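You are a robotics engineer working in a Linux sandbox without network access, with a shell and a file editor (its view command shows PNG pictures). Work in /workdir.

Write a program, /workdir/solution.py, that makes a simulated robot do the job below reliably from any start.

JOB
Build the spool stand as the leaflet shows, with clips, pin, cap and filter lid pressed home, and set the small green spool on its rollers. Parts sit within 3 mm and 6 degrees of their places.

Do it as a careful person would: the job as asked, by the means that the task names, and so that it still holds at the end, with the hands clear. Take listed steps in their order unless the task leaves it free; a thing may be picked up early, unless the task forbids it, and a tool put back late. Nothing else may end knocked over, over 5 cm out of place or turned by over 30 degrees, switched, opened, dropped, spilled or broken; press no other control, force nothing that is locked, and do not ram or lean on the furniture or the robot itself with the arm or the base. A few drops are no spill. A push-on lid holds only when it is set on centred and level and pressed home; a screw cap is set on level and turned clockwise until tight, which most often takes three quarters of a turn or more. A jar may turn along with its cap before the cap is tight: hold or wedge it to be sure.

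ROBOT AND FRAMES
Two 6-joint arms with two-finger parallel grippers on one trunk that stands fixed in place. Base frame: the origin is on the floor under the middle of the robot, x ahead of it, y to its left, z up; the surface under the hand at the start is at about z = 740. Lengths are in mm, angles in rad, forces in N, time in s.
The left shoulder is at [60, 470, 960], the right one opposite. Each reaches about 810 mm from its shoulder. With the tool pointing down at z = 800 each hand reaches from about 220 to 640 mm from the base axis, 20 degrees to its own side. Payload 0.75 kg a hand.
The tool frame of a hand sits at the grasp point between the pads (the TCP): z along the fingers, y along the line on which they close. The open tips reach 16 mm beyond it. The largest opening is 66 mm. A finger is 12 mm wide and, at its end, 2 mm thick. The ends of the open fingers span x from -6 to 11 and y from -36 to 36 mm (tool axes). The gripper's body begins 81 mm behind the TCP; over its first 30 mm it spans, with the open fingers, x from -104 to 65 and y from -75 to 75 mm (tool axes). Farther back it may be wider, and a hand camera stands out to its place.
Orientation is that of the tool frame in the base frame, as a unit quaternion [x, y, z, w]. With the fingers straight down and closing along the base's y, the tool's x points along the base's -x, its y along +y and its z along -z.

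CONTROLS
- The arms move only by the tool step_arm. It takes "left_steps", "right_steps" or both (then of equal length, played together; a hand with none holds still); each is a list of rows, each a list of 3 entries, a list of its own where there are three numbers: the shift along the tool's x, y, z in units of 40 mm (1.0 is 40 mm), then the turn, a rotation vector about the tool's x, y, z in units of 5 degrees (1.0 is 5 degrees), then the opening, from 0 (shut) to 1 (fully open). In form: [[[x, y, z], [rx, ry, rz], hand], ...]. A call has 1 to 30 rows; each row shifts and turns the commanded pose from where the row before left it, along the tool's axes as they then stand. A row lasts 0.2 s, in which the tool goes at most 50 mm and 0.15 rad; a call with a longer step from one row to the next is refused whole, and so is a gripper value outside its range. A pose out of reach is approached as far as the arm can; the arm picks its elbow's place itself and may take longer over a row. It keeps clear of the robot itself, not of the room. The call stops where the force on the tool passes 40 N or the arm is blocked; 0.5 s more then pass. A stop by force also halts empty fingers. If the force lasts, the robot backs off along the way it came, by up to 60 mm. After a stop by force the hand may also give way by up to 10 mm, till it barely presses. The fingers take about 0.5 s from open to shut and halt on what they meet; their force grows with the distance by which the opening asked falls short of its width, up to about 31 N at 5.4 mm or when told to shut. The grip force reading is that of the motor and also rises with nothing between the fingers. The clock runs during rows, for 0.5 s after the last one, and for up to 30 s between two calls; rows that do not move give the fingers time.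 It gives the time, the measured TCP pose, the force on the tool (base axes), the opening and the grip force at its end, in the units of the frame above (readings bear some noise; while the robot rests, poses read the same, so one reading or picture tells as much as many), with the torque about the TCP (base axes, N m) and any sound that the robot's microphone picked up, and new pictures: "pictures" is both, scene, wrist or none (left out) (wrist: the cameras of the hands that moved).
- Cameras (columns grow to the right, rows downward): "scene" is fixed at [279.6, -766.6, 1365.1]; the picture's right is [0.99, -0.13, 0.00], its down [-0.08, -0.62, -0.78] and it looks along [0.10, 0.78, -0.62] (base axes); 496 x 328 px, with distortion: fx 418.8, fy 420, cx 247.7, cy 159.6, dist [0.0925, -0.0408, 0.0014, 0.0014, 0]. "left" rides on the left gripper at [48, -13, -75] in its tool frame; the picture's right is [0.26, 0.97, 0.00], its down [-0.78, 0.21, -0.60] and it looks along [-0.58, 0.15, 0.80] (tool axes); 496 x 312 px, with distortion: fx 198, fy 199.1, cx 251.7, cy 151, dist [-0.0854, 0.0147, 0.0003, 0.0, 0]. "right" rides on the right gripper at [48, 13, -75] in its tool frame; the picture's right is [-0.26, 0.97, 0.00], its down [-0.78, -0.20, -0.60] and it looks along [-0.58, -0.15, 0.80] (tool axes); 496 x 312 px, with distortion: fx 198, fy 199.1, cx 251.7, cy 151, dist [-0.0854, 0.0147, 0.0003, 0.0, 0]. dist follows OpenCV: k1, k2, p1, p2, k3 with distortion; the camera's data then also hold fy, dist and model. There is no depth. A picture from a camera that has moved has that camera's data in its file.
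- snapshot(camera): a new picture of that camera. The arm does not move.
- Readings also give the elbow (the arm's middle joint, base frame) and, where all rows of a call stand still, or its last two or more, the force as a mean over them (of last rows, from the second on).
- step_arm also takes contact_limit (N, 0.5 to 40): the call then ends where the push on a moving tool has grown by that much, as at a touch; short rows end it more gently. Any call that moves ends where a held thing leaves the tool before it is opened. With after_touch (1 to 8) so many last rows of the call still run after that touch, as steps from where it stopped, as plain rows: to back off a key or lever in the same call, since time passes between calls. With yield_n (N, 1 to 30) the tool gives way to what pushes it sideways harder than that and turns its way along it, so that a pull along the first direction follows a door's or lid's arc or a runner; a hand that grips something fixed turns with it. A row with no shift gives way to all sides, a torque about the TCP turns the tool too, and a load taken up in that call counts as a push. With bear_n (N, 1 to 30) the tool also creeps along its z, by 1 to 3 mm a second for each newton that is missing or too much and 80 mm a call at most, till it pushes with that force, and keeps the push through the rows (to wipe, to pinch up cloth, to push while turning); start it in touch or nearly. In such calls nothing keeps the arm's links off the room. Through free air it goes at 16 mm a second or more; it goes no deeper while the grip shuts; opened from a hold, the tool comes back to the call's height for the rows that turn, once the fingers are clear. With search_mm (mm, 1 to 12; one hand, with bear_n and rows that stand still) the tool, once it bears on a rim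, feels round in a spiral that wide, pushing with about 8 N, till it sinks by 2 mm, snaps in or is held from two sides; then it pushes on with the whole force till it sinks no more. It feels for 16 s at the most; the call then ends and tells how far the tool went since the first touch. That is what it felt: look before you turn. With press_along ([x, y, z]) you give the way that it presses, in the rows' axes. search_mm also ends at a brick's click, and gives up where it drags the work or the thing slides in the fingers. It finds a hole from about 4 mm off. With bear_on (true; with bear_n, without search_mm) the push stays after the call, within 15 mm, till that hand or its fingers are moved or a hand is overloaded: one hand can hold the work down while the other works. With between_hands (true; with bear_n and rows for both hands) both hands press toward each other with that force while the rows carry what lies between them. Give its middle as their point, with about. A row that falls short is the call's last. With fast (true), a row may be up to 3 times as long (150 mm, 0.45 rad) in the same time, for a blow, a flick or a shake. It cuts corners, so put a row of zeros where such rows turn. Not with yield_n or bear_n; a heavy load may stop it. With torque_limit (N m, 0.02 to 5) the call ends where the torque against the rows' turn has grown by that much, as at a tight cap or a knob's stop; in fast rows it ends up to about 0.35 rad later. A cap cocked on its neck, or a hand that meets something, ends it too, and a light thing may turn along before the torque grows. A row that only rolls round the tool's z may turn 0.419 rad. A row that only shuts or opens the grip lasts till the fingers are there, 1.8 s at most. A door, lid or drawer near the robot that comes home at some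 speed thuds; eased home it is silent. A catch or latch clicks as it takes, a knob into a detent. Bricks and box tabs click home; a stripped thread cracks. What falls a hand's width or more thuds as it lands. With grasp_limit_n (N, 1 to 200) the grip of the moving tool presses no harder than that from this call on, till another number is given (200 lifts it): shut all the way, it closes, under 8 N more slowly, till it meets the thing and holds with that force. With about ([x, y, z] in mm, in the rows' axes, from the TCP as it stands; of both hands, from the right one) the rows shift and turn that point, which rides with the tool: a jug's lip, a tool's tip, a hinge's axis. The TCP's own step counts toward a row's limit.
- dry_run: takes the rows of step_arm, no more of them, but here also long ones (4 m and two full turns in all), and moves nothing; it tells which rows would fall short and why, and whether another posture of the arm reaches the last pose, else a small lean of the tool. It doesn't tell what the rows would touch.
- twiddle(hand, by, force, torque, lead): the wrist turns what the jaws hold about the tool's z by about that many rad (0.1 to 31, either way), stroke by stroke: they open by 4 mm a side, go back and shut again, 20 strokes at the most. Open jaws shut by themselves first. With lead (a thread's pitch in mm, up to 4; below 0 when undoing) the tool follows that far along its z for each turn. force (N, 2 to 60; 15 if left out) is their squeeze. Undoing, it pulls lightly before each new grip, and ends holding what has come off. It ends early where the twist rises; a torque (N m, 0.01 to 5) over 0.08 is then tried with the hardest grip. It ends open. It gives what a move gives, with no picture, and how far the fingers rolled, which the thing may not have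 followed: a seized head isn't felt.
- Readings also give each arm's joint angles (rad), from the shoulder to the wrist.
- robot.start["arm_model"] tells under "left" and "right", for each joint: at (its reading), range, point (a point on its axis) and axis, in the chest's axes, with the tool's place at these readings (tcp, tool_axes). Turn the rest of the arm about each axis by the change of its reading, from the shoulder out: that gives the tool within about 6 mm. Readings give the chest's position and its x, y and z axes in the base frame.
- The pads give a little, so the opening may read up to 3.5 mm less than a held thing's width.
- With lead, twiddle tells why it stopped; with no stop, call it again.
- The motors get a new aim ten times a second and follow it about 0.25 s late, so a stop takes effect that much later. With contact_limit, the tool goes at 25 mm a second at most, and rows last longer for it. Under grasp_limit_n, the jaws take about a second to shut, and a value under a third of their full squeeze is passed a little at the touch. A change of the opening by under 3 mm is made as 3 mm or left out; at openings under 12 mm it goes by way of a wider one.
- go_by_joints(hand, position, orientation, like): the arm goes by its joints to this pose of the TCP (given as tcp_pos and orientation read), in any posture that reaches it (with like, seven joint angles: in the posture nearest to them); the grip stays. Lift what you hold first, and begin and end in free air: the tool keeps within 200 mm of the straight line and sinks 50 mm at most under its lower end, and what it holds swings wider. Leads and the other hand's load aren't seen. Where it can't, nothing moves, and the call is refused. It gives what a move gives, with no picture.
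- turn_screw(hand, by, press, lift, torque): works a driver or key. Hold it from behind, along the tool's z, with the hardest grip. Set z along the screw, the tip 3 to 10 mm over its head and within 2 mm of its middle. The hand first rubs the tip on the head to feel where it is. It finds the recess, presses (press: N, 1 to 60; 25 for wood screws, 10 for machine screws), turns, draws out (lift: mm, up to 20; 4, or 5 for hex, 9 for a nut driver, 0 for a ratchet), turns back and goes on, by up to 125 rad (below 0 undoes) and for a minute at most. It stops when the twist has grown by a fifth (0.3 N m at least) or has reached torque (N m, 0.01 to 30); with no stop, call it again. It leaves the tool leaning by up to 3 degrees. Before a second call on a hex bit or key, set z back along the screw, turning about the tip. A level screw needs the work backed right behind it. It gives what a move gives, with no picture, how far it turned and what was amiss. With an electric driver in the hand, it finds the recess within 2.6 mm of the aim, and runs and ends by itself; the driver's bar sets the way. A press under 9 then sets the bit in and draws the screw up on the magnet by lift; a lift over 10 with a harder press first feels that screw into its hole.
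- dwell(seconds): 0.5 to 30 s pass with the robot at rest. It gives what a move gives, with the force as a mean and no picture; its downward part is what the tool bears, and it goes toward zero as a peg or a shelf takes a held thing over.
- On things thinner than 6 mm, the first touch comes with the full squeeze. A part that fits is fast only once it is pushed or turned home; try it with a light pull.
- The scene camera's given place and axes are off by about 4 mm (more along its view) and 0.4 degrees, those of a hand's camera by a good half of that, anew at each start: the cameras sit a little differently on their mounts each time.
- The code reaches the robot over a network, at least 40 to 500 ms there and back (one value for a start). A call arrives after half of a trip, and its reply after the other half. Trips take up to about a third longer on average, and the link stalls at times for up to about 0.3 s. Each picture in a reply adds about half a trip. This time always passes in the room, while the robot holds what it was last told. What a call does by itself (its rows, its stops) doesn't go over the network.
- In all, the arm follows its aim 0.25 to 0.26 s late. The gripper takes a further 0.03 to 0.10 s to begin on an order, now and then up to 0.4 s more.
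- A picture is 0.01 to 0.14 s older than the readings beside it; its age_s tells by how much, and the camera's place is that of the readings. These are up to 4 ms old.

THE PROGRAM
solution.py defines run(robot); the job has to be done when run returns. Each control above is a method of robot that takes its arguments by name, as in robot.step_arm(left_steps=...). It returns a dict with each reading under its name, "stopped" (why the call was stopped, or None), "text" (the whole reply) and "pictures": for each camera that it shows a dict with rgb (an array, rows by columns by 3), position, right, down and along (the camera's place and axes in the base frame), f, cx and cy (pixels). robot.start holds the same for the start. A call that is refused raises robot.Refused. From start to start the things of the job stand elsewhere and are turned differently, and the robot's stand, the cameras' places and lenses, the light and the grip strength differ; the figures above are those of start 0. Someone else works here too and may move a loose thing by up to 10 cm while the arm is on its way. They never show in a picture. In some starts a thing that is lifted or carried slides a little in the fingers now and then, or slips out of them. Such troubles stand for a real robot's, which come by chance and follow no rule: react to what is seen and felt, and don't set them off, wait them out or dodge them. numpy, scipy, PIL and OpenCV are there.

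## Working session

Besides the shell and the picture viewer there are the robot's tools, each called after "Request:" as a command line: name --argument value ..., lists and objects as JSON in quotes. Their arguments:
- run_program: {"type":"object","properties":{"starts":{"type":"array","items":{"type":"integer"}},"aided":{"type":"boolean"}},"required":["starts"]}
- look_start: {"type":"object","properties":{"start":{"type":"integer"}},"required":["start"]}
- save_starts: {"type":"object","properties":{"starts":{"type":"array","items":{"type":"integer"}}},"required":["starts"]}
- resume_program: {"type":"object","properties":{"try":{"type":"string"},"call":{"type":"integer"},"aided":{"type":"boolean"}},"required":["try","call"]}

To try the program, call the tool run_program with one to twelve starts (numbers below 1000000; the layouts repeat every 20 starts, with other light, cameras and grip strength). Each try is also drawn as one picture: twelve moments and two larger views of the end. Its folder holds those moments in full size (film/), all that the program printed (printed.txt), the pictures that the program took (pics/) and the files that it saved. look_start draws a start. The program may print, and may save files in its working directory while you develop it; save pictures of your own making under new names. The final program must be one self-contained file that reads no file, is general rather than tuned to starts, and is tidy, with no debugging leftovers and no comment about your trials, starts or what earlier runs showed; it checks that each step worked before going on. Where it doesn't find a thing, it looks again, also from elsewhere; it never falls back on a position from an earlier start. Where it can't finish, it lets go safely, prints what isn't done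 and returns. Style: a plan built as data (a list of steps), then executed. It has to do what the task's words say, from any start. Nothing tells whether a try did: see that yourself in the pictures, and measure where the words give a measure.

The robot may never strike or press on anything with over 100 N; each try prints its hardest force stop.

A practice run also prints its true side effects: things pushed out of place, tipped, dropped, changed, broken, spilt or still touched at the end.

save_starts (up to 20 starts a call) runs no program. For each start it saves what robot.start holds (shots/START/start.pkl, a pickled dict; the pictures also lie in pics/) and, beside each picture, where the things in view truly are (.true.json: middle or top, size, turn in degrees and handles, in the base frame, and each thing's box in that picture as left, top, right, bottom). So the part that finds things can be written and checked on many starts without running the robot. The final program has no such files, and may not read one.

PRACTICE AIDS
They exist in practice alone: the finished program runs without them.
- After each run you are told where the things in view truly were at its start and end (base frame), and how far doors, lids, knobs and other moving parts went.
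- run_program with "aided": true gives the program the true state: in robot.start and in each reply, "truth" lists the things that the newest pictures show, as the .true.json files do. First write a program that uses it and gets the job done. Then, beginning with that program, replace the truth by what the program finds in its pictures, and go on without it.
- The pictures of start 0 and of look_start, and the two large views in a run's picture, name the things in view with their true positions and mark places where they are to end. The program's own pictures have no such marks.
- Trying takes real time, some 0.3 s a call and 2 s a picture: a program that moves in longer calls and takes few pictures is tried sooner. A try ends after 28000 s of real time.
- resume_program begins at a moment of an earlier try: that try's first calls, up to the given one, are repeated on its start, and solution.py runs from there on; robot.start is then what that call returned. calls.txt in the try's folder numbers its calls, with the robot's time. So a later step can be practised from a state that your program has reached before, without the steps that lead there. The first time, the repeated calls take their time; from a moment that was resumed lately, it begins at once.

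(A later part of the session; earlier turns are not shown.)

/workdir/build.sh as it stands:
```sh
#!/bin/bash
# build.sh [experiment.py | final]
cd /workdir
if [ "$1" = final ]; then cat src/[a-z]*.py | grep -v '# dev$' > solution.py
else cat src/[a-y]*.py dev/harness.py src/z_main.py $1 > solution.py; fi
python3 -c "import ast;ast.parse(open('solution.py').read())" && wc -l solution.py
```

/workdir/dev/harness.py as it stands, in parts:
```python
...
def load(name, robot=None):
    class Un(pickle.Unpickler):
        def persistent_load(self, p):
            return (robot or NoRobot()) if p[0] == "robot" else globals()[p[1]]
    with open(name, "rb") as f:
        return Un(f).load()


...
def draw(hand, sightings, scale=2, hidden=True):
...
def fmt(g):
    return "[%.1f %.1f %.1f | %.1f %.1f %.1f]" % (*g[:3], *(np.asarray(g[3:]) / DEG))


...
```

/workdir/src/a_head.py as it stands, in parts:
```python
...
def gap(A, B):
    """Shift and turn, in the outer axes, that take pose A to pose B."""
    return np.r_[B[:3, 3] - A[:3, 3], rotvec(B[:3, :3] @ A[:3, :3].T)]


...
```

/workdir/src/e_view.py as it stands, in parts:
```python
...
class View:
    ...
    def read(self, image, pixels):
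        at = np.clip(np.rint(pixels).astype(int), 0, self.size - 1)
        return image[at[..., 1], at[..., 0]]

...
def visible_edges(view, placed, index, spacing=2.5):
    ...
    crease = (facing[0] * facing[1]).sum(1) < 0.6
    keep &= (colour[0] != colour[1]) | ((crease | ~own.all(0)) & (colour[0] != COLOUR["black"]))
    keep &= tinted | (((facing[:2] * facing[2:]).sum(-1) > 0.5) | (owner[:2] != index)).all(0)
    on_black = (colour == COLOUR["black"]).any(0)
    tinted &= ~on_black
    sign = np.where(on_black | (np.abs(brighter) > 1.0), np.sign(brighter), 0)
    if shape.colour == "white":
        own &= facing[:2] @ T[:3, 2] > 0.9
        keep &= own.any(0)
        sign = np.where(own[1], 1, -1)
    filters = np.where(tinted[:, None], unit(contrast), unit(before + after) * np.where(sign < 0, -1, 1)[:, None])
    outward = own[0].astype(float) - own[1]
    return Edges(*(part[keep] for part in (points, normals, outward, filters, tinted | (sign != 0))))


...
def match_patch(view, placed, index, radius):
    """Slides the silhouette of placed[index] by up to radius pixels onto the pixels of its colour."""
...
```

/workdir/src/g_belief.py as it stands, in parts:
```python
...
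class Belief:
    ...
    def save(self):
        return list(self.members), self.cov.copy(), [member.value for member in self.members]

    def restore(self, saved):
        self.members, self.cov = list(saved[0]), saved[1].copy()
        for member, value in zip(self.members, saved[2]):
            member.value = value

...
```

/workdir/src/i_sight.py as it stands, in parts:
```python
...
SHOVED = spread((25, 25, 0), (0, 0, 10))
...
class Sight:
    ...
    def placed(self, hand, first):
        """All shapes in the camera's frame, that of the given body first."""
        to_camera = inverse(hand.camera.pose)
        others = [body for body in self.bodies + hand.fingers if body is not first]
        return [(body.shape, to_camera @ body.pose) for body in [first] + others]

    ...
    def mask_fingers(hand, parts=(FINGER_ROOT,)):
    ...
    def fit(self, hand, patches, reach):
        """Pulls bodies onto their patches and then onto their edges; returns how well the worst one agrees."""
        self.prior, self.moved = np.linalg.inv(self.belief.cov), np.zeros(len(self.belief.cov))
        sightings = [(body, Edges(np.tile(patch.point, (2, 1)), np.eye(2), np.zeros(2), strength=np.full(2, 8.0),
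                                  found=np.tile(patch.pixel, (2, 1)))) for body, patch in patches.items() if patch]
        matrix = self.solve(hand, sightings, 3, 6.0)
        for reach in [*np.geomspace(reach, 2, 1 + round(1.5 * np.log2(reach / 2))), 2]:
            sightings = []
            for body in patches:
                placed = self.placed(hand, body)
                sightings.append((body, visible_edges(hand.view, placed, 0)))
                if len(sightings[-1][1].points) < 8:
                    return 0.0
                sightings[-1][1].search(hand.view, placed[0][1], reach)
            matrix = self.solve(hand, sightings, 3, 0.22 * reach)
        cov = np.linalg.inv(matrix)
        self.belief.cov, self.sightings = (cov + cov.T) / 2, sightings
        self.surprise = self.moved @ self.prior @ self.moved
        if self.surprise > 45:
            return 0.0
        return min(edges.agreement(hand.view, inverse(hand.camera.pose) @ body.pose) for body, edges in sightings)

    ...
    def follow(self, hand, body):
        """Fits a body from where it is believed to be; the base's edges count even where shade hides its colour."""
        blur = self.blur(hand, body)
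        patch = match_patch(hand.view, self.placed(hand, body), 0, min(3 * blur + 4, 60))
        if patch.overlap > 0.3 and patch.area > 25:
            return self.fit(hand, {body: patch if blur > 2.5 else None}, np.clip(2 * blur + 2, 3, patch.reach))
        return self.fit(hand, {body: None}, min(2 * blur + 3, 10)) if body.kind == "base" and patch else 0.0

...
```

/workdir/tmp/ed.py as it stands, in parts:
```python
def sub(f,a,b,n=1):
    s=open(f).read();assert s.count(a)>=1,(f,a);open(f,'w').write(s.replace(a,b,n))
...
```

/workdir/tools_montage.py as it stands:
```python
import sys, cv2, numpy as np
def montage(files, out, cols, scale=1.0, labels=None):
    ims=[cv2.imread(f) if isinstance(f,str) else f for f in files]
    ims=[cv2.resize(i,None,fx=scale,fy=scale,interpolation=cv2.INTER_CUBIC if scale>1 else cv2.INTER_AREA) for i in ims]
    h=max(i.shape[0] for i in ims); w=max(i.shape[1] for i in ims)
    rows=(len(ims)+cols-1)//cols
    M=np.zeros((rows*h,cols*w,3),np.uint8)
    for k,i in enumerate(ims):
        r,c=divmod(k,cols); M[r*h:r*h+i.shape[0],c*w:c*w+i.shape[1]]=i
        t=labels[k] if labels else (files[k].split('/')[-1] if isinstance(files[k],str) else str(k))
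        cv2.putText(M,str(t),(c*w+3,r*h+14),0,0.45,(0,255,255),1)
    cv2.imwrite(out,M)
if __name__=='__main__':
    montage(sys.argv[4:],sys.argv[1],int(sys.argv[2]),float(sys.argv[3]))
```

```bash
cd /workdir && cat src/k_plan.py src/l_shop.py
```

```text
# ---------------------------------------------------------------- the plan

TIPS = np.array([5.4, 0.0, 15.3])


def hold(point, yaw, lean=0.0):
    """The tool's pose with the middle of its finger tips at a point."""
    return shift(*point) @ downward(yaw, lean) @ shift(*-TIPS)


@dataclass
class Grip:
    """A way to hold a part: its width there, how high the finger tips stay, and the tool's yaws in degrees."""
    width: float
    tips: float
    yaws: tuple = range(0, 360, 20)
    shifts: tuple = (0,)
    price: float = 0.0

    @property
    def opening(self):
        return min(self.width + 22, FULL_OPENING)

    def fills(self, hand):
        return not hand.lost and 0.65 * self.width - 1 < hand.opening < self.width + 2.5

    def holds(self):
        """Poses of the tool in the part's frame, each with a price."""
        return [(hold((x, 0, self.tips), yaw * DEG, lean * DEG), self.price + 0.5 * abs(lean) + 0.3 * abs(x))
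                for yaw in self.yaws for lean in range(-10, 41, 5) for x in self.shifts]


@dataclass
class Part:
    """A kind of part, the side on which it is laid out, and how it may be held and be rolled in its seat."""
    kind: str
    side: str
    grips: list
    rolls: tuple = (0,)
    stored_as: str = None

    @property
    def kinds(self):
        return self.kind, self.stored_as

    def seats(self, place):
        """The equivalent poses of the part in its place on the base, each with a price."""
        return [(flat(*place, yaw * DEG) @ spin(Y, roll * DEG), 0.4 * abs(roll))
                for yaw in range(0, 360, SYMMETRY.get(self.kind, 20)) for roll in self.rolls]


CHEEK = Part("cheek", "left", [Grip(7.6, 33, (0, 180), (0, -12, 12))])
ROLLER = Part("roller", "left", [Grip(22, -6, (90, 270))], rolls=range(-30, 31, 5))
CLIP = Part("clip", "right", [Grip(14, 13.5, (0, 180)), Grip(17.6, 15, (90, 270), price=12)])
POT = Part("pot", "right", [Grip(30, 20)])
WAD = Part("wad", "right", [Grip(22, 21)])
LID = Part("lid", "right", [Grip(36, 5)])
PIN = Part("pin", "right", [Grip(8, 23)], stored_as="holder")
PULLEY = Part("pulley", "right", [Grip(32, 2.5)])
CAP = Part("cap", "right", [Grip(16, 4.5)])
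SPOOL = Part("spool", "left", [Grip(45, 30, (0, 180))])


@dataclass
class Step:
    """One part and its place on the base, with heights above that place.

    At its mouth it first meets its seat; from tight on it takes a press of some newtons; at fall it is let go.
    A part with a slant (degrees) goes in one corner first.
    """
    name: str
    part: Part
    place: tuple
    mouth: float
    tight: float = 0.0
    press: float = 0.0
    fall: float = 0.0
    slant: float = 0.0
    rides_on: str = None


PLAN = [
    *[Step("cheek in its slot", CHEEK, (CRADLE_X, y, -14), 18.3, slant=5) for y in both(SLOT_Y)],
    *[Step("roller in its notches", ROLLER, (CRADLE_X + x, 0, 20.7), 31) for x in both(NOTCH_X)],
    *[Step("clip over an axle", CLIP, (CRADLE_X + x, y, 26), 12, tight=3, press=20, rides_on="cheek")
      for x in both(NOTCH_X) for y in both(SLOT_Y)],
    Step("filter pot in its hole", POT, (POT_X, 0, -14), 14),
    Step("wad in the pot", WAD, (POT_X, 0, -10), 30, fall=12),
    Step("lid on the pot", LID, (POT_X, 0, 14), 6, tight=4, press=26),
    Step("pin in its hole", PIN, (PIN_X, 0, -14), 14, tight=6, press=32),
    Step("pulley on the pin", PULLEY, (PIN_X, 0, 0), 26),
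    Step("cap on the pin", CAP, (PIN_X, 0, 15.5), 10, tight=5, press=26),
    Step("spool on the rollers", SPOOL, (CRADLE_X, 0, 92.2), 6),
]

# Where a hand looks: x and y (toward its own side), the camera's height, and its swing in degrees.
SURVEY = [(420, 0, 300, 0), (420, 0, 220, 40), (400, 0, 200, -35),
          (430, 300, 260, 0), (460, 300, 250, 40), (430, 300, 240, -40)]
SEARCH = [(x, y, 230, swing) for swing in (15, -35) for x in (340, 490) for y in (0, 150, 300, 450)]


# ---------------------------------------------------------------- the workshop

FAMILIES = (("cheek",), ("roller",), ("spool",), ("clip",), ("pot", "lid"), ("wad", "cap"), ("pulley",), ("holder",))
CRUISE_Z = 950.0
COMFORT_REACH = 585.0
NUDGED = spread((4, 4, 0), (0, 0, 4))
BASE_HOLDS = [((POT_X, 32.3 * side, -11), yaw, 50.0) for side in (1, -1) for yaw in (0, np.pi)] + [
    ((94.2, 0, -11), yaw, 66.0) for yaw in both(np.pi / 2)]


class Trouble(Exception):
    """Something went wrong that a fresh attempt may mend."""


def lattice(*extents):
    return np.stack(np.meshgrid(*[np.linspace(a, b, 2 + int((b - a) / 14)) for a, b in extents]), -1).reshape(-1, 3)


GRIPPER_BODY = np.vstack([lattice((-17, 17), (-75, 75), (-100, -81)), lattice((20, 65), (-24, 24), (-90, -68)),
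                          lattice((-104, 25), (-28, 28), (-140, -103))])
FINGER_SKIN = np.vstack([FINGER_TIP + t * (FINGER_WAIST - FINGER_TIP) for t in np.linspace(0, 1, 9)] + [FINGER_ROOT])


def hand_points(opening):
    return np.vstack([GRIPPER_BODY] + [(FINGER_SKIN + (0, opening / 2, 0)) * (1, side, 1) for side in (1, -1)])


def raised(T, height):
    return shift(z=height) @ T


def lifted(side, T, height):
    """The pose at this height above another, drawn in toward the shoulder if it would be out of reach."""
    T = raised(T, max(0.0, height - T[2, 3]))
    wrist = T[:3, 3] - HAND_LENGTH * T[:3, 2] - shoulder(side)
    level = np.sqrt(max(594.0 ** 2 - wrist[2] ** 2, 0.0))
    return shift(*(wrist[:2] * min(0.0, level / np.linalg.norm(wrist[:2]) - 1))) @ T


def bearing(side, point):
    away = point - shoulder(side)
    return np.arctan2(away[1], away[0])


def viewpoint(hand, target, height, swing):
    """A tool pose whose camera looks at a point from this height, swung aside from the shoulder's line of sight."""
    for lean in np.arange(-10, 41, 5) * DEG:
        camera = downward(bearing(hand.side, target) + swing, lean) @ hand.camera.value
        camera[:3, 3] = target + camera[:3, 2] * height / camera[2, 2]
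        if within_reach(hand.side, camera @ inverse(hand.camera.value)):
            return camera @ inverse(hand.camera.value)
    return None


def lean_needed(side, places, point, yaws):
    """The least lean (degrees) that brings a point of the base within reach, leaning along one of these yaws."""
    away = spots(places, np.array([point]))[:, 0] - shoulder(side)[:2]
    far = np.linalg.norm(away, axis=1)
    along = far if yaws is None else np.max(
        [away[:, 0] * np.cos(places[:, 2] + yaw) + away[:, 1] * np.sin(places[:, 2] + yaw) for yaw in yaws], 0)
    room = COMFORT_REACH ** 2 - far ** 2 + along ** 2
    needed = np.where(room > 0, along - np.sqrt(np.abs(room)), HAND_LENGTH)
    return np.arcsin(np.clip(needed / HAND_LENGTH, 0, 1)) / DEG


def awkwardness(places):
    along, square = (0, np.pi), np.arange(4) * np.pi / 2
    leans = np.array([lean_needed("left", places, (CRADLE_X, y), along) for y in both(SLOT_Y)]
                     + [lean_needed("left", places, (CRADLE_X + x, 0), None) for x in both(NOTCH_X)]
                     + [lean_needed("right", places, (CRADLE_X + x, y), square) for x in both(NOTCH_X) for y in both(SLOT_Y)]
                     + [lean_needed("right", places, (x, 0), None) for x in (POT_X, PIN_X)])
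    return leans.max(0) + 0.4 * leans.mean(0)


class Shop:
    """The two hands and what they know of the table."""

    def __init__(self, robot):
        self.belief, self.ground = Belief(), Ground()
        self.sight = Sight(self.belief)
        self.hands = {side: Hand(robot, side, self.belief) for side in ("left", "right")}
        self.base, self.base_found = Body("base", flat(420, 0, DECK_Z)), False
        self.working, self.seats = None, {}
        for hand in self.hands.values():
            self.sight.calibrate_camera(hand)

    def use(self, side):
        """The hand of this side, once the other one is out of its way."""
        if self.working != side:
            self.park(self.hands["left" if side == "right" else "right"])
            self.working = side
        return self.hands[side]

    def park(self, hand):
        self.travel(hand, shift(330, 0.8 * shoulder(hand.side)[1], 1000) @ downward(0), CRUISE_Z)

    def loose(self, *kinds):
        """The parts of these kinds that are not built in yet, those that were seen most often first."""
        bodies = [body for body in self.sight.bodies if body.kind in kinds and body not in self.seats]
        return sorted(bodies, key=lambda body: -body.sightings)

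    def travel(self, hand, goal, height, look=False):
        """Goes up, across and down to a pose, at this height or as much higher as the things in the way need."""
        for height in height + np.arange(8) * 20:
            ways = [lifted(hand.side, hand.pose, height), lifted(hand.side, goal, height)]
            if min(self.clearance(hand, T, hand.grip) for T in hand.path(*ways, 130.0)) > 22:
                break
        if hand.adrift:
            hand.go(ways.pop(0), speed=200.0, free=False)
            hand.resync()
        return hand.go(*ways, goal, speed=200.0, look=look)

    def clearance(self, hand, T, opening, ignored=None):
        """How near the hand and its load come to any known thing in this pose."""
        loads = [body for body in self.sight.bodies if body.carrier is hand]
        points = carry(T, np.vstack([hand_points(opening)] + [
            carry(load.value, lattice(*zip(load.shape.low, load.shape.high))) for load in loads]))
        near = [body for body in self.sight.bodies if body not in loads + [ignored]
                and np.linalg.norm(body.position - T[:3, 3]) < 170 + body.shape.radius]
        return min([solid.distance(carry(inverse(body.pose), points)).min()
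                    for body in near for solid in body.shape.solids if not solid.cut] + [50.0])

    def look_at(self, hand, target, height, swing):
        """Takes a picture of a point of the table; tells whether the hand could get there."""
        for height in height + np.arange(4) * 30:
            T = viewpoint(hand, np.array([*target, TRAY_Z]), height, swing * DEG)
            if T is not None and self.clearance(hand, T, hand.grip) > 25:
                return self.travel(hand, T, min(T[2, 3], CRUISE_Z), look=True)
        return False

    def take_stock(self, hand):
        """Brings what is known of the loose things up to date with the hand's picture."""
        if self.base_found:
            self.sight.track(hand, self.base, SHOVED, recalibrate=True)
        else:
            self.base_found = self.sight.relocate(hand, self.base)
        for body in self.sight.bodies:
            if body.carrier is None and body is not self.base and np.linalg.norm(body.position - hand.position) < 330:
                if not self.sight.track(hand, body, NUDGED) and self.sight.missing(hand, body):
                    self.forget(body)
        for kinds in FAMILIES:
            self.sight.discover(hand, kinds)
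        self.sight.mask_whole_fingers(hand)
        self.ground.add(hand, self.base if self.base_found else None)
        shot(self, hand, 'stock')  # dev

    def forget(self, body):
        log('forget', body.kind, body.position)  # dev
        self.belief.drop(body)
        self.seats.pop(body, None)

    def look_around(self, side, views, until=lambda: False):
        """Looks from one viewpoint after another, unless what is sought is known."""
        sign = 1 if side == "left" else -1
        for x, y, height, swing in views:
            if not until() and self.look_at(self.use(side), (x, sign * y), height, sign * swing):
                self.take_stock(self.hands[side])

    def search(self, side, near, found):
        """Looks for something with this hand, around a place first, and then with the other hand."""
        for side in (side, "left" if side == "right" else "right"):
            x, y = near[0], near[1] * (1 if side == "left" else -1)
            views = sorted(SURVEY + SEARCH, key=lambda view: np.hypot(view[0] - x, view[1] - y))
            self.look_around(side, [(x, y, 220, swing) for swing in (0, 40, -40) if y > -120] + views, found)
        return found()

    def find_base(self, side):
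        if not self.search(side, self.base.position, lambda: self.base_found):
            raise Trouble("the base is nowhere to be seen")

    def see_base(self, hand):
        """Tracks the base in the newest picture, or else from farther off; tells whether that picture served."""
        if self.sight.track(hand, self.base, SHOVED):
            return True
        log('base unseen %.2f' % self.sight.worth); shot(self, hand, 'nobase', True)  # dev
        for swing in (0, 35, -35):
            if (self.look_at(hand, self.base.position[:2], 240, swing)
                    and self.sight.track(hand, self.base, SHOVED, recalibrate=True)):
                return False
        self.base_found = False
        self.find_base(hand.side)
        return False

    def place_of_base(self):
        return np.r_[self.base.position[:2], heading(self.base.pose)]

    def best_base_hold(self, route):
        """The hand and hold that take the base farthest along its route."""
        options = []
        for side in self.hands:
            for point, yaw, opening in BASE_HOLDS:
                outer = np.array([point[:2]]) + unit(np.array([point[0] - POT_X, point[1]])) * (opening / 2 + 4)
                room = self.ground.room_at(spots(route, outer))[:, 0]
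                for lean in np.arange(-20, 31, 10) * DEG:
                    grip, count = hold(point, yaw, lean), 0
                    tools = [flat(x, y, DECK_Z, turn) @ grip for x, y, turn in route]
                    if not within_reach(side, raised(tools[0], 50)) or room[0] < 3:
                        continue
                    while (count < len(route) and within_reach(side, tools[count]) and room[count] > 1 and
                           abs(joints_for(side, tools[count])[5] - joints_for(side, tools[max(count - 1, 0)])[5]) < 1):
                        count += 1
                    options.append((count - 0.1 * abs(lean) / DEG, count, side, grip, opening))
        return max(options, key=lambda option: option[0], default=(0, 0, None, None, 0))[1:]

    def position_base(self):
        """Slides the base over the bare table to where both hands reach all its seats with ease."""
        for slides in range(7):
            self.find_base("right")
            self.ground.draw()
            route = self.ground.route(self.place_of_base(), awkwardness)
            now, then = awkwardness(route[[0, -1]])
            count, side, grip, opening = self.best_base_hold(route)
            log('route', len(route), route[0] * (1, 1, 1 / DEG), route[-1] * (1, 1, 1 / DEG), '%.0f -> %.0f' % (now, then), count, side)  # dev
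            if now < then + 4 + 2 * slides or count < 2:
                return
            hand = self.use(side)
            if self.grasp_base(hand, grip, opening):
                self.drag_base(hand, route[:count])
                hand.set_grip(opening)
                hand.go(raised(hand.pose, 60), look=True, free=False)
                if self.see_base(hand):
                    self.take_stock(hand)

    def grasp_base(self, hand, grip, opening):
        """Grips the base between its pot hole and its rim, unless it has been moved meanwhile."""
        hand.grip, expected = opening, self.base.pose
        self.travel(hand, raised(expected @ grip, 50), 880.0, look=True)
        for _ in range(4):
            if not self.see_base(hand) or np.abs(gap(expected, self.base.pose) / NUDGED.clip(1e-2)).max() > 3:
                return False
            above = raised(self.base.pose @ grip, 22)
            if (np.abs(gap(hand.pose, above)[:3]) < (1.5, 1.5, 4)).all():
                break
            hand.settle(above, (1.5, 1.5, 4), look=True)
        hand.go(self.base.pose @ grip, speed=60, free=False)
        log('base down', fmt(gap(hand.pose, self.base.pose @ grip)))  # dev
        if gap(self.base.pose @ grip, hand.pose)[2] < 5:
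            hand.set_grip(0)
            if hand.opening > 25:
                return True
            hand.set_grip(opening)
        hand.go(raised(hand.pose, 40), free=False)
        return False

    def drag_base(self, hand, route):
        self.belief.doubt(self.base, spread((1.5, 1.5, 0), (0, 0, 1)))
        grip = inverse(self.base.pose) @ hand.pose
        tools = [flat(x, y, DECK_Z, turn) @ grip for x, y, turn in route]
        if hand.go(*tools, speed=60, free=False):
            hand.go(shift(*0.8 * gap(hand.pose, tools[-1])[:2]) @ tools[-1], speed=40, free=False)
        T = hand.pose @ inverse(grip)
        log('slid', fmt(gap(T, flat(*route[-1, :2], DECK_Z, route[-1, 2]))), hand.force, notes(hand))  # dev
        self.base.value = flat(T[0, 3], T[1, 3], DECK_Z, heading(T))
        self.belief.doubt(self.base, spread((6, 6, 0), (0, 0, 4)))
        hand.go(hand.pose, free=False)
```

```bash
cd /workdir && cat src/m_fit.py src/z_main.py dev/harness.py dev_vis.py tmp/t5.py tmp/ed.py tmp/sum.py
```

```text
# ---------------------------------------------------------------- fitting one part

SLIPPED = spread((2, 0.5, 2), (2, 5, 2))
PLAY = spread((0.4, 0.3, 0.3), (1.5, 0.3, 0.3))
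ASIDE = [(0.0, 0.0)] * 3 + [(1 + k / 20) * np.array([np.cos(2.4 * k), np.sin(2.4 * k)]) * (k % 4 > 0) for k in range(1, 22)]


class Fitting:
    """One attempt at one step: a part is chosen, fetched, put in its place, and checked."""

    def __init__(self, shop, step):
        self.shop, self.sight, self.belief = shop, shop.sight, shop.belief
        self.step, self.part = step, step.part
        self.hand = self.body = self.grip = self.hold = self.seat = self.origin = None

    def run(self, candidates):
        self.choose(candidates)
        self.approach()
        try:
            self.pick()
            self.bring()
            self.insert()
        except (Trouble, self.hand.robot.Refused):
            self.put_back()
            raise
        self.let_go(self.shop.base)
        self.check()

    def hindrance(self, hand, T, opening, body):
        """A price for working in this pose, rising as the hand nears things or the ends of its reach."""
        if not (within_reach(hand.side, T) and within_reach(hand.side, raised(T, 30))):
            return np.inf
        q, room = joints_for(hand.side, T), self.shop.clearance(hand, T, opening, body)
        back = carry(T, GRIPPER_BODY) @ (1, 0, -0.3) + 0.3 * TABLE_Z
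        return (max(0, 12 - room) ** 2 / 2 + 20 * max(0, 0.75 - q[2]) + 1.5 * abs(q[5])
                + max(0, back.max() - 590) / 5)

    def ways(self, hand, body, grip):
        """Each way for a hand to take a body to its place in this grip, with its price first."""
        prices, seats = {}, self.part.seats(self.step.place)
        for held, price in grip.holds():
            price += self.hindrance(hand, body.pose @ held, grip.opening, body)
            for seat, more in seats if np.isfinite(price) else []:
                T = self.shop.base.pose @ seat @ held
                key = tuple(np.round(T.ravel(), 2))
                if key not in prices:
                    prices[key] = self.hindrance(hand, T, grip.width + 8, body)
                if np.isfinite(prices[key]):
                    yield price + more + prices[key], hand, body, grip, held, seat

    def choose(self, candidates):
        candidates = [body for body in candidates if body.carrier is self.shop.base] or candidates
        ways = [way for hand in self.shop.hands.values() for body in candidates for grip in self.part.grips
                for way in self.ways(hand, body, grip)]
        if not ways:
            raise Trouble("no hand reaches both the part and its place")
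        price, self.hand, self.body, self.grip, self.hold, self.seat = min(ways, key=lambda way: way[0])
        log('==', self.step.name, self.hand.side, 'price %.0f lean %.0f/%.0f' % (price, np.arccos(-self.hold[2, 2]) / DEG, np.arccos(-(self.seat @ self.hold)[2, 2]) / DEG) + '*' * (self.grip is not self.part.grips[0]))  # dev
        self.shop.use(self.hand.side)

    def approach(self):
        """Goes over the part and makes sure from close by that it is there as believed."""
        hand, body, expected = self.hand, self.body, self.body.pose
        hand.grip, T = self.grip.opening, expected @ self.hold
        self.shop.travel(hand, lifted(hand.side, T, T[2, 3] + 50), T[2, 3] + 50, look=True)
        seen = self.sight.track(hand, body, NUDGED)
        if not seen or body.kind == "clip":
            seen |= body.carrier is None and self.sight.relocate(hand, body)
        off = gap(expected, body.pose)
        log('hover', seen, '%.2f' % self.sight.worth, fmt(off)); shot(self.shop, hand, body.kind + '_hover', True)  # dev
        if not seen:
            self.shop.forget(body)
        if not seen or np.linalg.norm(off[:2]) > 15 or (body.kind in SYMMETRY and abs(off[5]) > 15 * DEG):
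            raise Trouble("the part is not as it was")
        if body.kind not in SYMMETRY:
            self.hold = spin(Z, -off[5]) @ self.hold
            self.seat = self.seat @ spin(Z, off[5])

    def pick(self):
        hand, body = self.hand, self.body
        hand.go(raised(body.pose @ self.hold, 25), body.pose @ self.hold, speed=80, look=True)
        seen = self.sight.track(hand, body, NUDGED)
        log('around', seen, '%.2f' % self.sight.worth, fmt(gap(hand.pose, body.pose @ self.hold))); shot(self.shop, hand, body.kind + '_around', True)  # dev
        hand.settle(body.pose @ self.hold, 1.3)
        hand.set_grip(0, look=True)
        self.belief.doubt(body, spread((1.0, 1.0, 0.2), (0.7, 0.7, 1.5)))
        seen = self.sight.track(hand, body, NUDGED)
        log('shut', hand.opening, hand.squeeze, seen, '%.2f' % self.sight.worth, fmt(gap(hand.pose, body.pose @ self.hold))); shot(self.shop, hand, body.kind + '_shut', True)  # dev
        self.expect_held()
        self.origin, body.kind = (body.kind, body.pose), self.part.kind
        self.belief.hand_over(body, hand)
        self.belief.doubt(body, spread(0.3, 1.0))
        hand.go(raised(hand.pose, 30), speed=80, free=False)
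        self.expect_held()

    def expect_held(self):
        if not self.grip.fills(self.hand):
            raise Trouble("the part is not in the fingers")

    def place(self):
        """The part's place in the room, as the part that it rides on stands now."""
        base, guide = self.shop.base, self.guide()
        if guide is None:
            return base.pose @ self.seat
        return shift(*(guide.pose @ inverse(self.shop.seats[guide]) @ self.seat)[:3, 3]) @ pose(
            turn=(base.pose @ self.seat)[:3, :3])

    def guide(self):
        guides = [body for body in self.shop.seats if body.kind == self.step.rides_on]
        return min(guides, key=lambda body: np.linalg.norm((body.value - self.seat)[:3, 3]), default=None)

    def goal(self, height, aside=(0, 0), along=0.0, slant=0.0):
        """The tool's pose with the part this high above its place; a slant lowers the end that lies along."""
        return shift(*aside, height) @ self.place() @ shift(along) @ spin(Y, slant * DEG) @ inverse(self.body.value)

    def entry(self, height, aside):
        """The goal on the way in, on which a slanted part keeps its low corner clear of the seat's end."""
        return self.goal(height, aside, -0.8 * self.step.slant, self.step.slant)

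    def height(self):
        return self.body.position[2] - self.place()[2, 3]

    def refresh(self):
        """Tracks the base, the guide and the held part in the newest picture."""
        self.expect_held()
        self.belief.doubt(self.shop.base, spread((0.2, 0.2, 0), (0, 0, 0.1)))
        self.belief.doubt(self.body, spread((0.15, 0.05, 0.15), 0.3))
        seen = self.sight.track(self.hand, self.shop.base, NUDGED)
        worths = [self.sight.worth * seen]  # dev
        if self.guide() is not None:
            self.belief.doubt(self.guide(), PLAY / 2)
            seen = self.sight.track(self.hand, self.guide())
            worths += [self.sight.worth * seen]  # dev
        seen = self.sight.track(self.hand, self.body, SLIPPED)
        log('see', ' '.join('%.2f' % w for w in worths + [self.sight.worth * seen]), fmt(gap(self.place(), self.body.pose)), 'in hand', fmt(gap(inverse(self.hold), self.body.value))); shot(self.shop, self.hand, self.body.kind + '_see', True)  # dev

    def bring(self):
        """Carries the part to a place above its seat from which the base shows."""
        for _ in range(3):
            above = lifted(self.hand.side, self.goal(0), self.goal(self.step.mouth + 30)[2, 3])
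            self.shop.use(self.hand.side)
            self.shop.travel(self.hand, above, above[2, 3], look=True)
            self.expect_held()
            if self.shop.see_base(self.hand) and np.linalg.norm(gap(above, self.goal(0))[:2]) < 40:
                break
        self.refresh()

    def insert(self):
        """Puts the part home, backing off and aiming anew whenever it catches on the way."""
        hand, step, inside = self.hand, self.step, False
        for count, aside in enumerate(ASIDE):
            hand.go(self.entry(step.tight + 4 if inside else step.mouth + 7, aside), speed=60, look=True, free=not inside)
            self.refresh()
            entered = inside or self.enter(aside)
            if entered and self.lower(aside) and (not step.press or self.press(aside, count)):
                return
            inside = entered and step.press and step.mouth > step.tight + 6 and count % 3 < 2
            hand.go(self.entry(step.tight + 4 if inside else step.mouth + 18, aside), speed=60, free=False)
        raise Trouble("the part does not go home")

    def sink(self, goal, height):
        """Sends the part toward a goal, and once more a little deeper; tells whether it got below a height."""
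        for deeper in (0, 4):
            if self.height() > height and not self.hand.snapped:
                self.hand.go(raised(goal, -deeper), speed=30, free=False)
                log('try', '%.0f' % height, fmt(gap(self.place(), self.body.pose)), self.hand.force, notes(self.hand))  # dev
                self.expect_held()
        return self.hand.snapped or self.height() < height

    def enter(self, aside):
        """Lowers the part past the mouth of its seat; a slanted one then slides to the seat's end and levels out."""
        step = self.step
        if not self.sink(self.entry(step.mouth - 6, aside), max(step.mouth - 3.5, step.tight + 2)):
            return False
        if step.slant:
            self.hand.go(self.goal(step.mouth - 6, aside, 3, step.slant), self.goal(step.mouth - 11, aside, 3),
                         speed=15, free=False)
        return True

    def lower(self, aside):
        """Takes the part down in stages to where it rests, gets tight or is let go; tells whether it got there."""
        end = self.step.tight + self.step.fall
        stages = np.linspace(self.height(), end, int(max(self.height() - end, 0) / 10) + 2)[1:]
        return all(self.sink(self.goal(height - 1.5, aside), height + 2.5) for height in stages)

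    def press(self, aside, count):
        """Pushes harder and harder, till the part snaps home; tells whether it did."""
        for push in np.arange(2, min(self.step.press + 4 * count, 32) + 1, 6):
            if not self.hand.snapped:
                self.hand.go(self.goal(-1.5, aside), speed=30, push=push, free=False)
                log('press', push, fmt(gap(self.place(), self.body.pose)), self.hand.force, notes(self.hand))  # dev
                self.expect_held()
        return self.hand.snapped

    def let_go(self, carrier):
        hand = self.hand
        if self.body.carrier is hand:
            self.belief.hand_over(self.body, carrier)
        hand.go(hand.pose, free=False)
        hand.set_grip(self.grip.width + 12)
        hand.go(raised(hand.pose, 45), speed=80, look=True, free=False)

    def put_back(self):
        """Takes a part that is still in the fingers back to where it came from."""
        hand, body = self.hand, self.body
        lost = body.carrier is hand and not self.grip.fills(hand)
        if body.carrier is hand and not lost:
            body.kind, place = self.origin
            self.shop.use(hand.side)
            self.shop.travel(hand, raised(place @ inverse(body.value), 25), 900.0)
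            hand.go(place @ inverse(body.value), speed=30, free=False)
        self.let_go(None)
        if lost:
            self.shop.forget(body)

    def check(self):
        """Looks whether the part sits in its place; from then on it counts as part of the stand."""
        hand, body = self.hand, self.body
        body.correct(np.r_[0, 0, -self.step.fall, 0, 0, 0])
        self.belief.doubt(body, spread((0.7, 0.7, 1.5), 2))
        self.sight.track(hand, self.shop.base, NUDGED)
        seen = self.sight.track(hand, body, spread(3, 5))
        off = gap(self.seat, body.value)
        log('left', seen, '%.2f' % self.sight.worth, fmt(off), 'snapped' * hand.snapped); shot(self.shop, hand, body.kind + '_left', True)  # dev
        if seen and off[2] > 3 and not hand.snapped:
            raise Trouble("the part stands proud of its place")
        self.shop.seats[body] = body.value = self.seat
        self.belief.reset(body, PLAY)


# ---------------------------------------------------------------- the job

ATTEMPTS = 6


def carry_out(shop, step, needed):
    """Does one step of the plan, in several attempts if need be."""
    part, near = step.part, np.array([400.0, 0.6 * shoulder(step.part.side)[1]])
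    for attempt in range(1, ATTEMPTS + 1):
        fitting = Fitting(shop, step)
        try:
            shop.find_base(part.side)
            shop.search(part.side, near, lambda: len(shop.loose(*part.kinds)) >= needed)
            if not shop.loose(*part.kinds):
                raise Trouble("the part is nowhere to be seen")
            return fitting.run(shop.loose(*part.kinds)[:needed])
        except Trouble as trouble:
            print(f"{step.name}, attempt {attempt}: {trouble}")
            if fitting.body is None or attempt == ATTEMPTS:
                raise
            near = fitting.body.position[:2]


def run(robot):
    robot = Tap(robot)  # dev
    shop, undone = Shop(robot), list(PLAN)
    try:
        for side in ("right", "left"):
            shop.look_around(side, SURVEY)
        log(' '.join('%s%s' % (b.kind, b.position[:2]) for b in shop.sight.bodies))  # dev
        shop.position_base()
        while undone:
            dump(shop, 'ck%03d.pkl' % robot.calls)  # dev
            carry_out(shop, undone[0], sum(step.part is undone[0].part for step in undone))
            undone.pop(0)
    except (Trouble, robot.Refused) as trouble:
        print(f"Giving up: {trouble}. Not done: {', '.join(step.name for step in undone)}.")
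    else:
        print("The spool stand is built and the spool is on its rollers.")
    for hand in shop.hands.values():
        shop.park(hand)
    finish(shop)  # dev


# ================================================================ DEV HARNESS
import io, pickle, time, traceback, os
np.set_printoptions(suppress=True, precision=1, linewidth=170)


TAPS = []
REPLIES = []


class Tap:
    def __init__(self, robot, calls=0):
        self._robot, self.calls, self.pics, self.last = robot, calls, 0, robot.start
        TAPS[:] = [self]

    def __getattr__(self, name):
        f = getattr(self._robot, name)
        if name not in ("step_arm", "dwell", "go_by_joints", "snapshot", "dry_run", "twiddle"):
            return f

        def call(*a, **k):
            self.calls += 1
            r = f(*a, **k)
            self.last = r
            REPLIES.append((self.calls, name, k, r))
            self.pics += len(r.get("pictures") or {})
            return r
        return call


class Pk(pickle.Pickler):
    def persistent_id(self, o):
        if isinstance(o, Tap) or type(o).__name__ == 'NoRobot':
            return ("robot", "")
        if isinstance(o, type) and globals().get(o.__name__) is o and o.__module__ == __name__:
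            return ("cls", o.__name__)
        return None


class NoRobot:
    calls = 0


def dump(obj, name):
    with open(name, "wb") as f:
        Pk(f, 4).dump(obj)


def load(name, robot=None):
    class Un(pickle.Unpickler):
        def persistent_load(self, p):
            return (robot or NoRobot()) if p[0] == "robot" else globals()[p[1]]
    with open(name, "rb") as f:
        return Un(f).load()


def _view_state(v):
    d = dict(v.__dict__)
    d["light"] = np.float16(d["light"])
    return d


def _view_restore(v, d):
    v.__dict__.update(d)
    v.light = np.float32(v.light)


View.__getstate__, View.__setstate__ = _view_state, _view_restore
Hand.__getstate__ = lambda h: {**h.__dict__, "reply": {k: v for k, v in h.reply.items() if k != "pictures"}}


def draw(hand, sightings, scale=2, hidden=True):
    v = hand.view
    im = (np.clip(v.light, 0, 1) ** (1 / 2.4) * 255).astype(np.uint8)[..., ::-1].copy()
    im = cv2.resize(im, None, fx=scale, fy=scale, interpolation=cv2.INTER_CUBIC)
    for b, e in sightings:
        T = inverse(hand.camera.pose) @ b.pose
        px = v.project(carry(T, e.points))
        good = (np.abs(e.misses(v, T)[0]) < 1) & (e.strength > 0.1) if e.strength is not None else np.ones(len(px), bool)
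        for p, g in zip(px, good):
            cv2.circle(im, tuple(int(a) for a in np.rint(((p + 0.5) * scale - 0.5) * 8)), 6, (0, 255, 0) if g else (0, 0, 255), -1, cv2.LINE_AA, 3)
    return im[::-1, ::-1].copy()


def overlay(sight, hand, scale=2, bodies=None):
    out = []
    sight.mask_fingers(hand)
    for b in (sight.bodies if bodies is None else bodies):
        placed = sight.placed(hand, b)
        if carry(placed[0][1], b.shape.middle)[2] > 10:
            e = visible_edges(hand.view, placed, 0)
            if len(e.points) > 1:
                e.search(hand.view, placed[0][1], 2)
                out.append((b, e))
    return draw(hand, out, scale)


def shot(shop, hand, tag, state=False):
    if hand.view is None:
        return
    name = "v%04d_%s" % (hand.robot.calls, tag)
    cv2.imwrite(name + ".jpg", overlay(shop.sight, hand), [cv2.IMWRITE_JPEG_QUALITY, 88])
    if state:
        shots, shop.ground.shots = shop.ground.shots, []
        dump(shop, name + ".pkl")
        shop.ground.shots = shots


def fmt(g):
    return "[%.1f %.1f %.1f | %.1f %.1f %.1f]" % (*g[:3], *(np.asarray(g[3:]) / DEG))


def raw(hand, tag):
    cv2.imwrite("r%04d_%s.png" % (hand.robot.calls, tag), hand.reply["pictures"][hand.side]["rgb"][::-1, ::-1, 2::-1])


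def resume(robot, path):
    robot = Tap(robot, int(''.join(c for c in os.path.basename(path) if c.isdigit())[:4]))
    return robot, load('/workdir/runs/' + path, robot)


def notes(hand):
    return ' / '.join(l for l in hand.reply['text'].split('\n') if not l.startswith(('left_', 'right_', 'chest', 'time_s')) and 'joints allow' not in l and 'picture' not in l and 'stops so far' not in l)


LOG = []
_send = Hand.send


def _logged_send(self, commands, look=False, **options):
    ok = _send(self, commands, look, **options)
    r = self.reply
    LOG.append(dict(call=self.robot.calls, side=self.side, command=self.command, reading=self.reading, force=self.force, pose=self.pose,
                    torque=np.array(r[self.side + "_torque"]), notes=notes(self), options=options, t=r["time_s"], ok=ok, last=commands[-1]))
    return ok


Hand.send = _logged_send


def save_log():
    pickle.dump(LOG, open('log.pkl', 'wb'))
    pickle.dump([TAPS[0]._robot.start] + REPLIES, open('replies.pkl', 'wb'))


def log(*a):
    print('%3d' % (TAPS[0].calls if TAPS else 0), *a)


def finish(shop):
    save_log()
    for side in ('right', 'left'):
        pass
    print('.' + '\n' * 2500)
import glob,pickle,sys,time,json
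for f in sorted(glob.glob('/workdir/src/[a-y]*.py'))+['/workdir/dev/harness.py']: exec(compile(open(f).read(),f,'exec'))
from tools_montage import montage
np.set_printoptions(suppress=True,precision=2,linewidth=170)
NAMES={'spool stand base':'base','side cheek':'cheek','spool roller':'roller','filter pot':'pot','filter wad':'wad','guide pulley':'pulley','small green spool':'spool','axle clip':'clip','filter lid':'lid','pulley pin':'holder','pin cap':'cap'}
def start_truth(i):
    T={}
    for c in ['scene','left','right']:
        for t in json.load(open(f'/workdir/shots/{i%20}/pics/000_{c}.true.json'))['things']:
            if t['name'] in NAMES: T[(t['name'],tuple(t['centre']))]=(NAMES[t['name']],flat(*t['centre'][:2],REST_HEIGHT.get(NAMES[t['name']],744),t['yaw']*DEG))
    return list(T.values())
def error_of(b,truth):
    c=[T for k,T in truth if k==b.kind]
    if not c: return np.full(4,np.nan)
    T=min(c,key=lambda T:np.linalg.norm(T[:3,3]-b.position))
    return np.r_[b.position-T[:3,3],wrap(heading(b.pose)-heading(T),SYMMETRY.get(b.kind,1e-3)*DEG)/DEG]
exec(open('/workdir/dev_vis.py').read())
for f in ['022_start20/v0179_nobase','022_start24/v0106_nobase','022_start27/v0212_nobase','022_start20/v0064_cheek_see','022_start27/v0099_cheek_see']:
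    shop=load('runs/'+f+'.pkl');h=shop.hands[shop.working];T=shop.base.pose
    print(f,shop.sight.track(h,shop.base,SHOVED),'%.2f'%shop.sight.worth,fmt(gap(T,shop.base.pose)),'blur %.1f'%shop.sight.blur(h,shop.base))
def sub(f,a,b,n=1):
    s=open(f).read();assert s.count(a)>=1,(f,a);open(f,'w').write(s.replace(a,b,n))
def between(f,a,b,new):
    s=open(f).read();i=s.index(a);j=s.index(b,i+1) if b else len(s);open(f,'w').write(s[:i]+new+s[j:])
import sys,glob,re
for d in sorted(glob.glob(f'/workdir/runs/{sys.argv[1]}*/')):
    L=[l.rstrip() for l in open(d+'printed.txt') if l.strip()]
    print('##',d.split('/')[-2]);cur='';out=[]
    for l in L:
        w=l.split()
        if len(w)<2 or w[1]=='found':continue
        if w[1]=='==': out.append(f"{w[0]}:{w[2]}({w[-5][0]}{w[-3]},{w[-1]})");continue
        if w[1] in('try','search','press'):
            if out: out[-1]+={'try':'t','search':'s','press':'p'}[w[1]]
            if 'stopped' in l and w[1]!='search': out.append('\n   !'+l[:200]+'\n  ')
        elif w[1] in ('hover','around','shut'):
            if 'False' in l and out: out[-1]+=w[1][0].upper()
        elif w[1]=='see':
            if out: out[-1]+='.'
            if ' 0.00 ' in l.split('[')[0] and out: out[-1]+='?'+''.join('01'[x!='0.00'] for x in l.split('[')[0].split()[2:])
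        elif w[1]=='left':
            if 'False' in l: out[-1]+='L'
        elif w[1] in('aim','slid','route') or w[1:3]==['base','down']: pass
        elif w[1].startswith('base['): out.append('%d things\n  '%l.count('['))
        else: out.append('\n   !'+l[:150]+'\n  ')
    print('  ',re.sub(r'\n\s*\n','\n',' '.join(out)))
```

```bash
cd /workdir && cat > tmp/t6.py <<'E'
exec(open('/workdir/dev_vis.py').read())
for f in ['022_start24/v0106_nobase','022_start27/v0212_nobase']:
    shop=load('runs/'+f+'.pkl');h=shop.hands[shop.working];T=shop.base.pose;s=shop.sight
    s.mask_fingers(h)
    for doubt in (None,SHOVED):
        sv=shop.belief.save()
        if doubt is not None: shop.belief.doubt(shop.base,doubt)
        blur=s.blur(h,shop.base)
        p=match_patch(h.view,s.placed(h,shop.base),0,min(3*blur+4,60))
        print(f,'blur %.1f'%blur,p)
        s.surprise=-1
        a=s.follow(h,shop.base)
        print('  agreement',a,'surprise',s.surprise,[len(e.points) for b,e in s.sightings],fmt(gap(T,shop.base.pose)))
        if doubt is None: cv2.imwrite('tmp/o_%s.png'%f[-16:-7].replace('/','_'),draw(h,s.sightings))
        shop.belief.restore(sv)
E
python3 tmp/t6.py; ls tmp/o_*
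```

```text
022_start24/v0106_nobase blur 2.2 Patch(overlap=np.float32(0.0881459), area=np.float32(8200.0), share=np.float64(0.9265536723163842), pixel=array([210.,  45.]), point=array([-55.24,  -8.34,   0.  ]), reach=np.float32(18.488617))
  agreement 0.7326732673267327 surprise 1.8215018586285212 [101] [-0.0 -0.1 -0.0 | -0.0 -0.0 0.0]
022_start24/v0106_nobase blur 51.8 Patch(overlap=np.float32(-1.20542615e-17), area=np.float32(2475.0), share=np.float64(0.2796610169491525), pixel=array([210., -20.]), point=array([-55.24,  -8.34,   0.  ]), reach=np.float32(11.9599))
  agreement 0.7326732673267327 surprise 0.9820195573942612 [101] [0.5 -0.8 -0.0 | -0.0 0.0 0.2]
022_start27/v0212_nobase blur 1.4 Patch(overlap=np.float32(0.29104477), area=np.float32(10025.0), share=np.float64(0.9260969976905312), pixel=array([219.,  60.]), point=array([-27.2 ,   6.55,   0.  ]), reach=np.float32(20.019987))
  agreement 0.768 surprise 1.5899939759994064 [125] [-0.2 -0.2 -0.0 | 0.0 0.0 0.0]
022_start27/v0212_nobase blur 37.0 Patch(overlap=np.float32(0.088757396), area=np.float32(4175.0), share=np.float64(0.3856812933025404), pixel=array([229.,  -5.]), point=array([-27.2 ,   6.55,   0.  ]), reach=np.float32(14.338279))
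  agreement 0.7741935483870968 surprise 0.40656691189869715 [124] [-0.6 -1.1 -0.0 | 0.0 0.0 0.4]
tmp/o_t24_v0106.png
tmp/o_t27_v0212.png
```

```bash
cd /workdir && python3 -c "
import cv2,numpy as np
cv2.imwrite('tmp/m.png',np.vstack([cv2.imread('tmp/o_t24_v0106.png'),cv2.imread('tmp/o_t27_v0212.png')]))"
```

```text
(no output)
```

View /workdir/tmp/m.png

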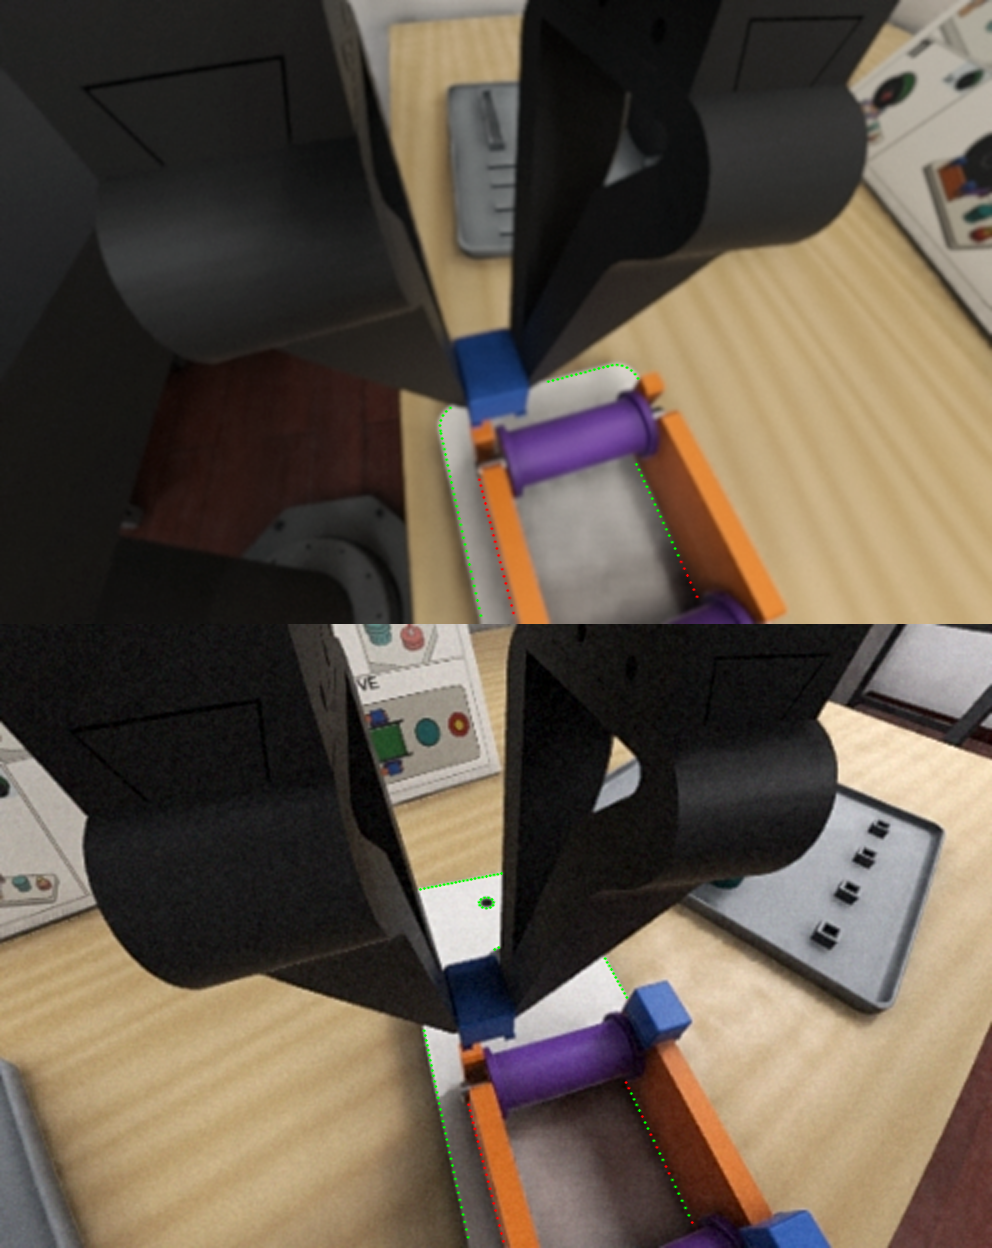

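```bash
cd /workdir && python3 - <<'E'
exec(open('tmp/ed.py').read())
sub('src/e_view.py',"""        keep &= own.any(0)
        sign = np.where(own[1], 1, -1)""","""        keep &= own.any(0) & ((owner == index) | (owner < 0)).all(0)
        sign = np.where(own[1], 1, -1)""")
E
python3 tmp/t5.py; ./build.sh
```

```text
022_start20/v0179_nobase True 1.00 [-0.2 -0.1 -0.0 | -0.0 -0.0 -0.0] blur 0.2
022_start24/v0106_nobase True 1.00 [-0.1 -0.2 0.0 | -0.0 -0.0 0.0] blur 0.6
022_start27/v0212_nobase True 1.00 [-0.2 -0.2 -0.0 | 0.0 0.0 -0.0] blur 0.3
022_start20/v0064_cheek_see True 1.00 [0.1 0.0 0.0 | 0.0 -0.0 0.0] blur 0.5
022_start27/v0099_cheek_see True 0.98 [0.0 0.0 0.0 | 0.0 -0.0 -0.2] blur 0.5
1936 solution.py
```

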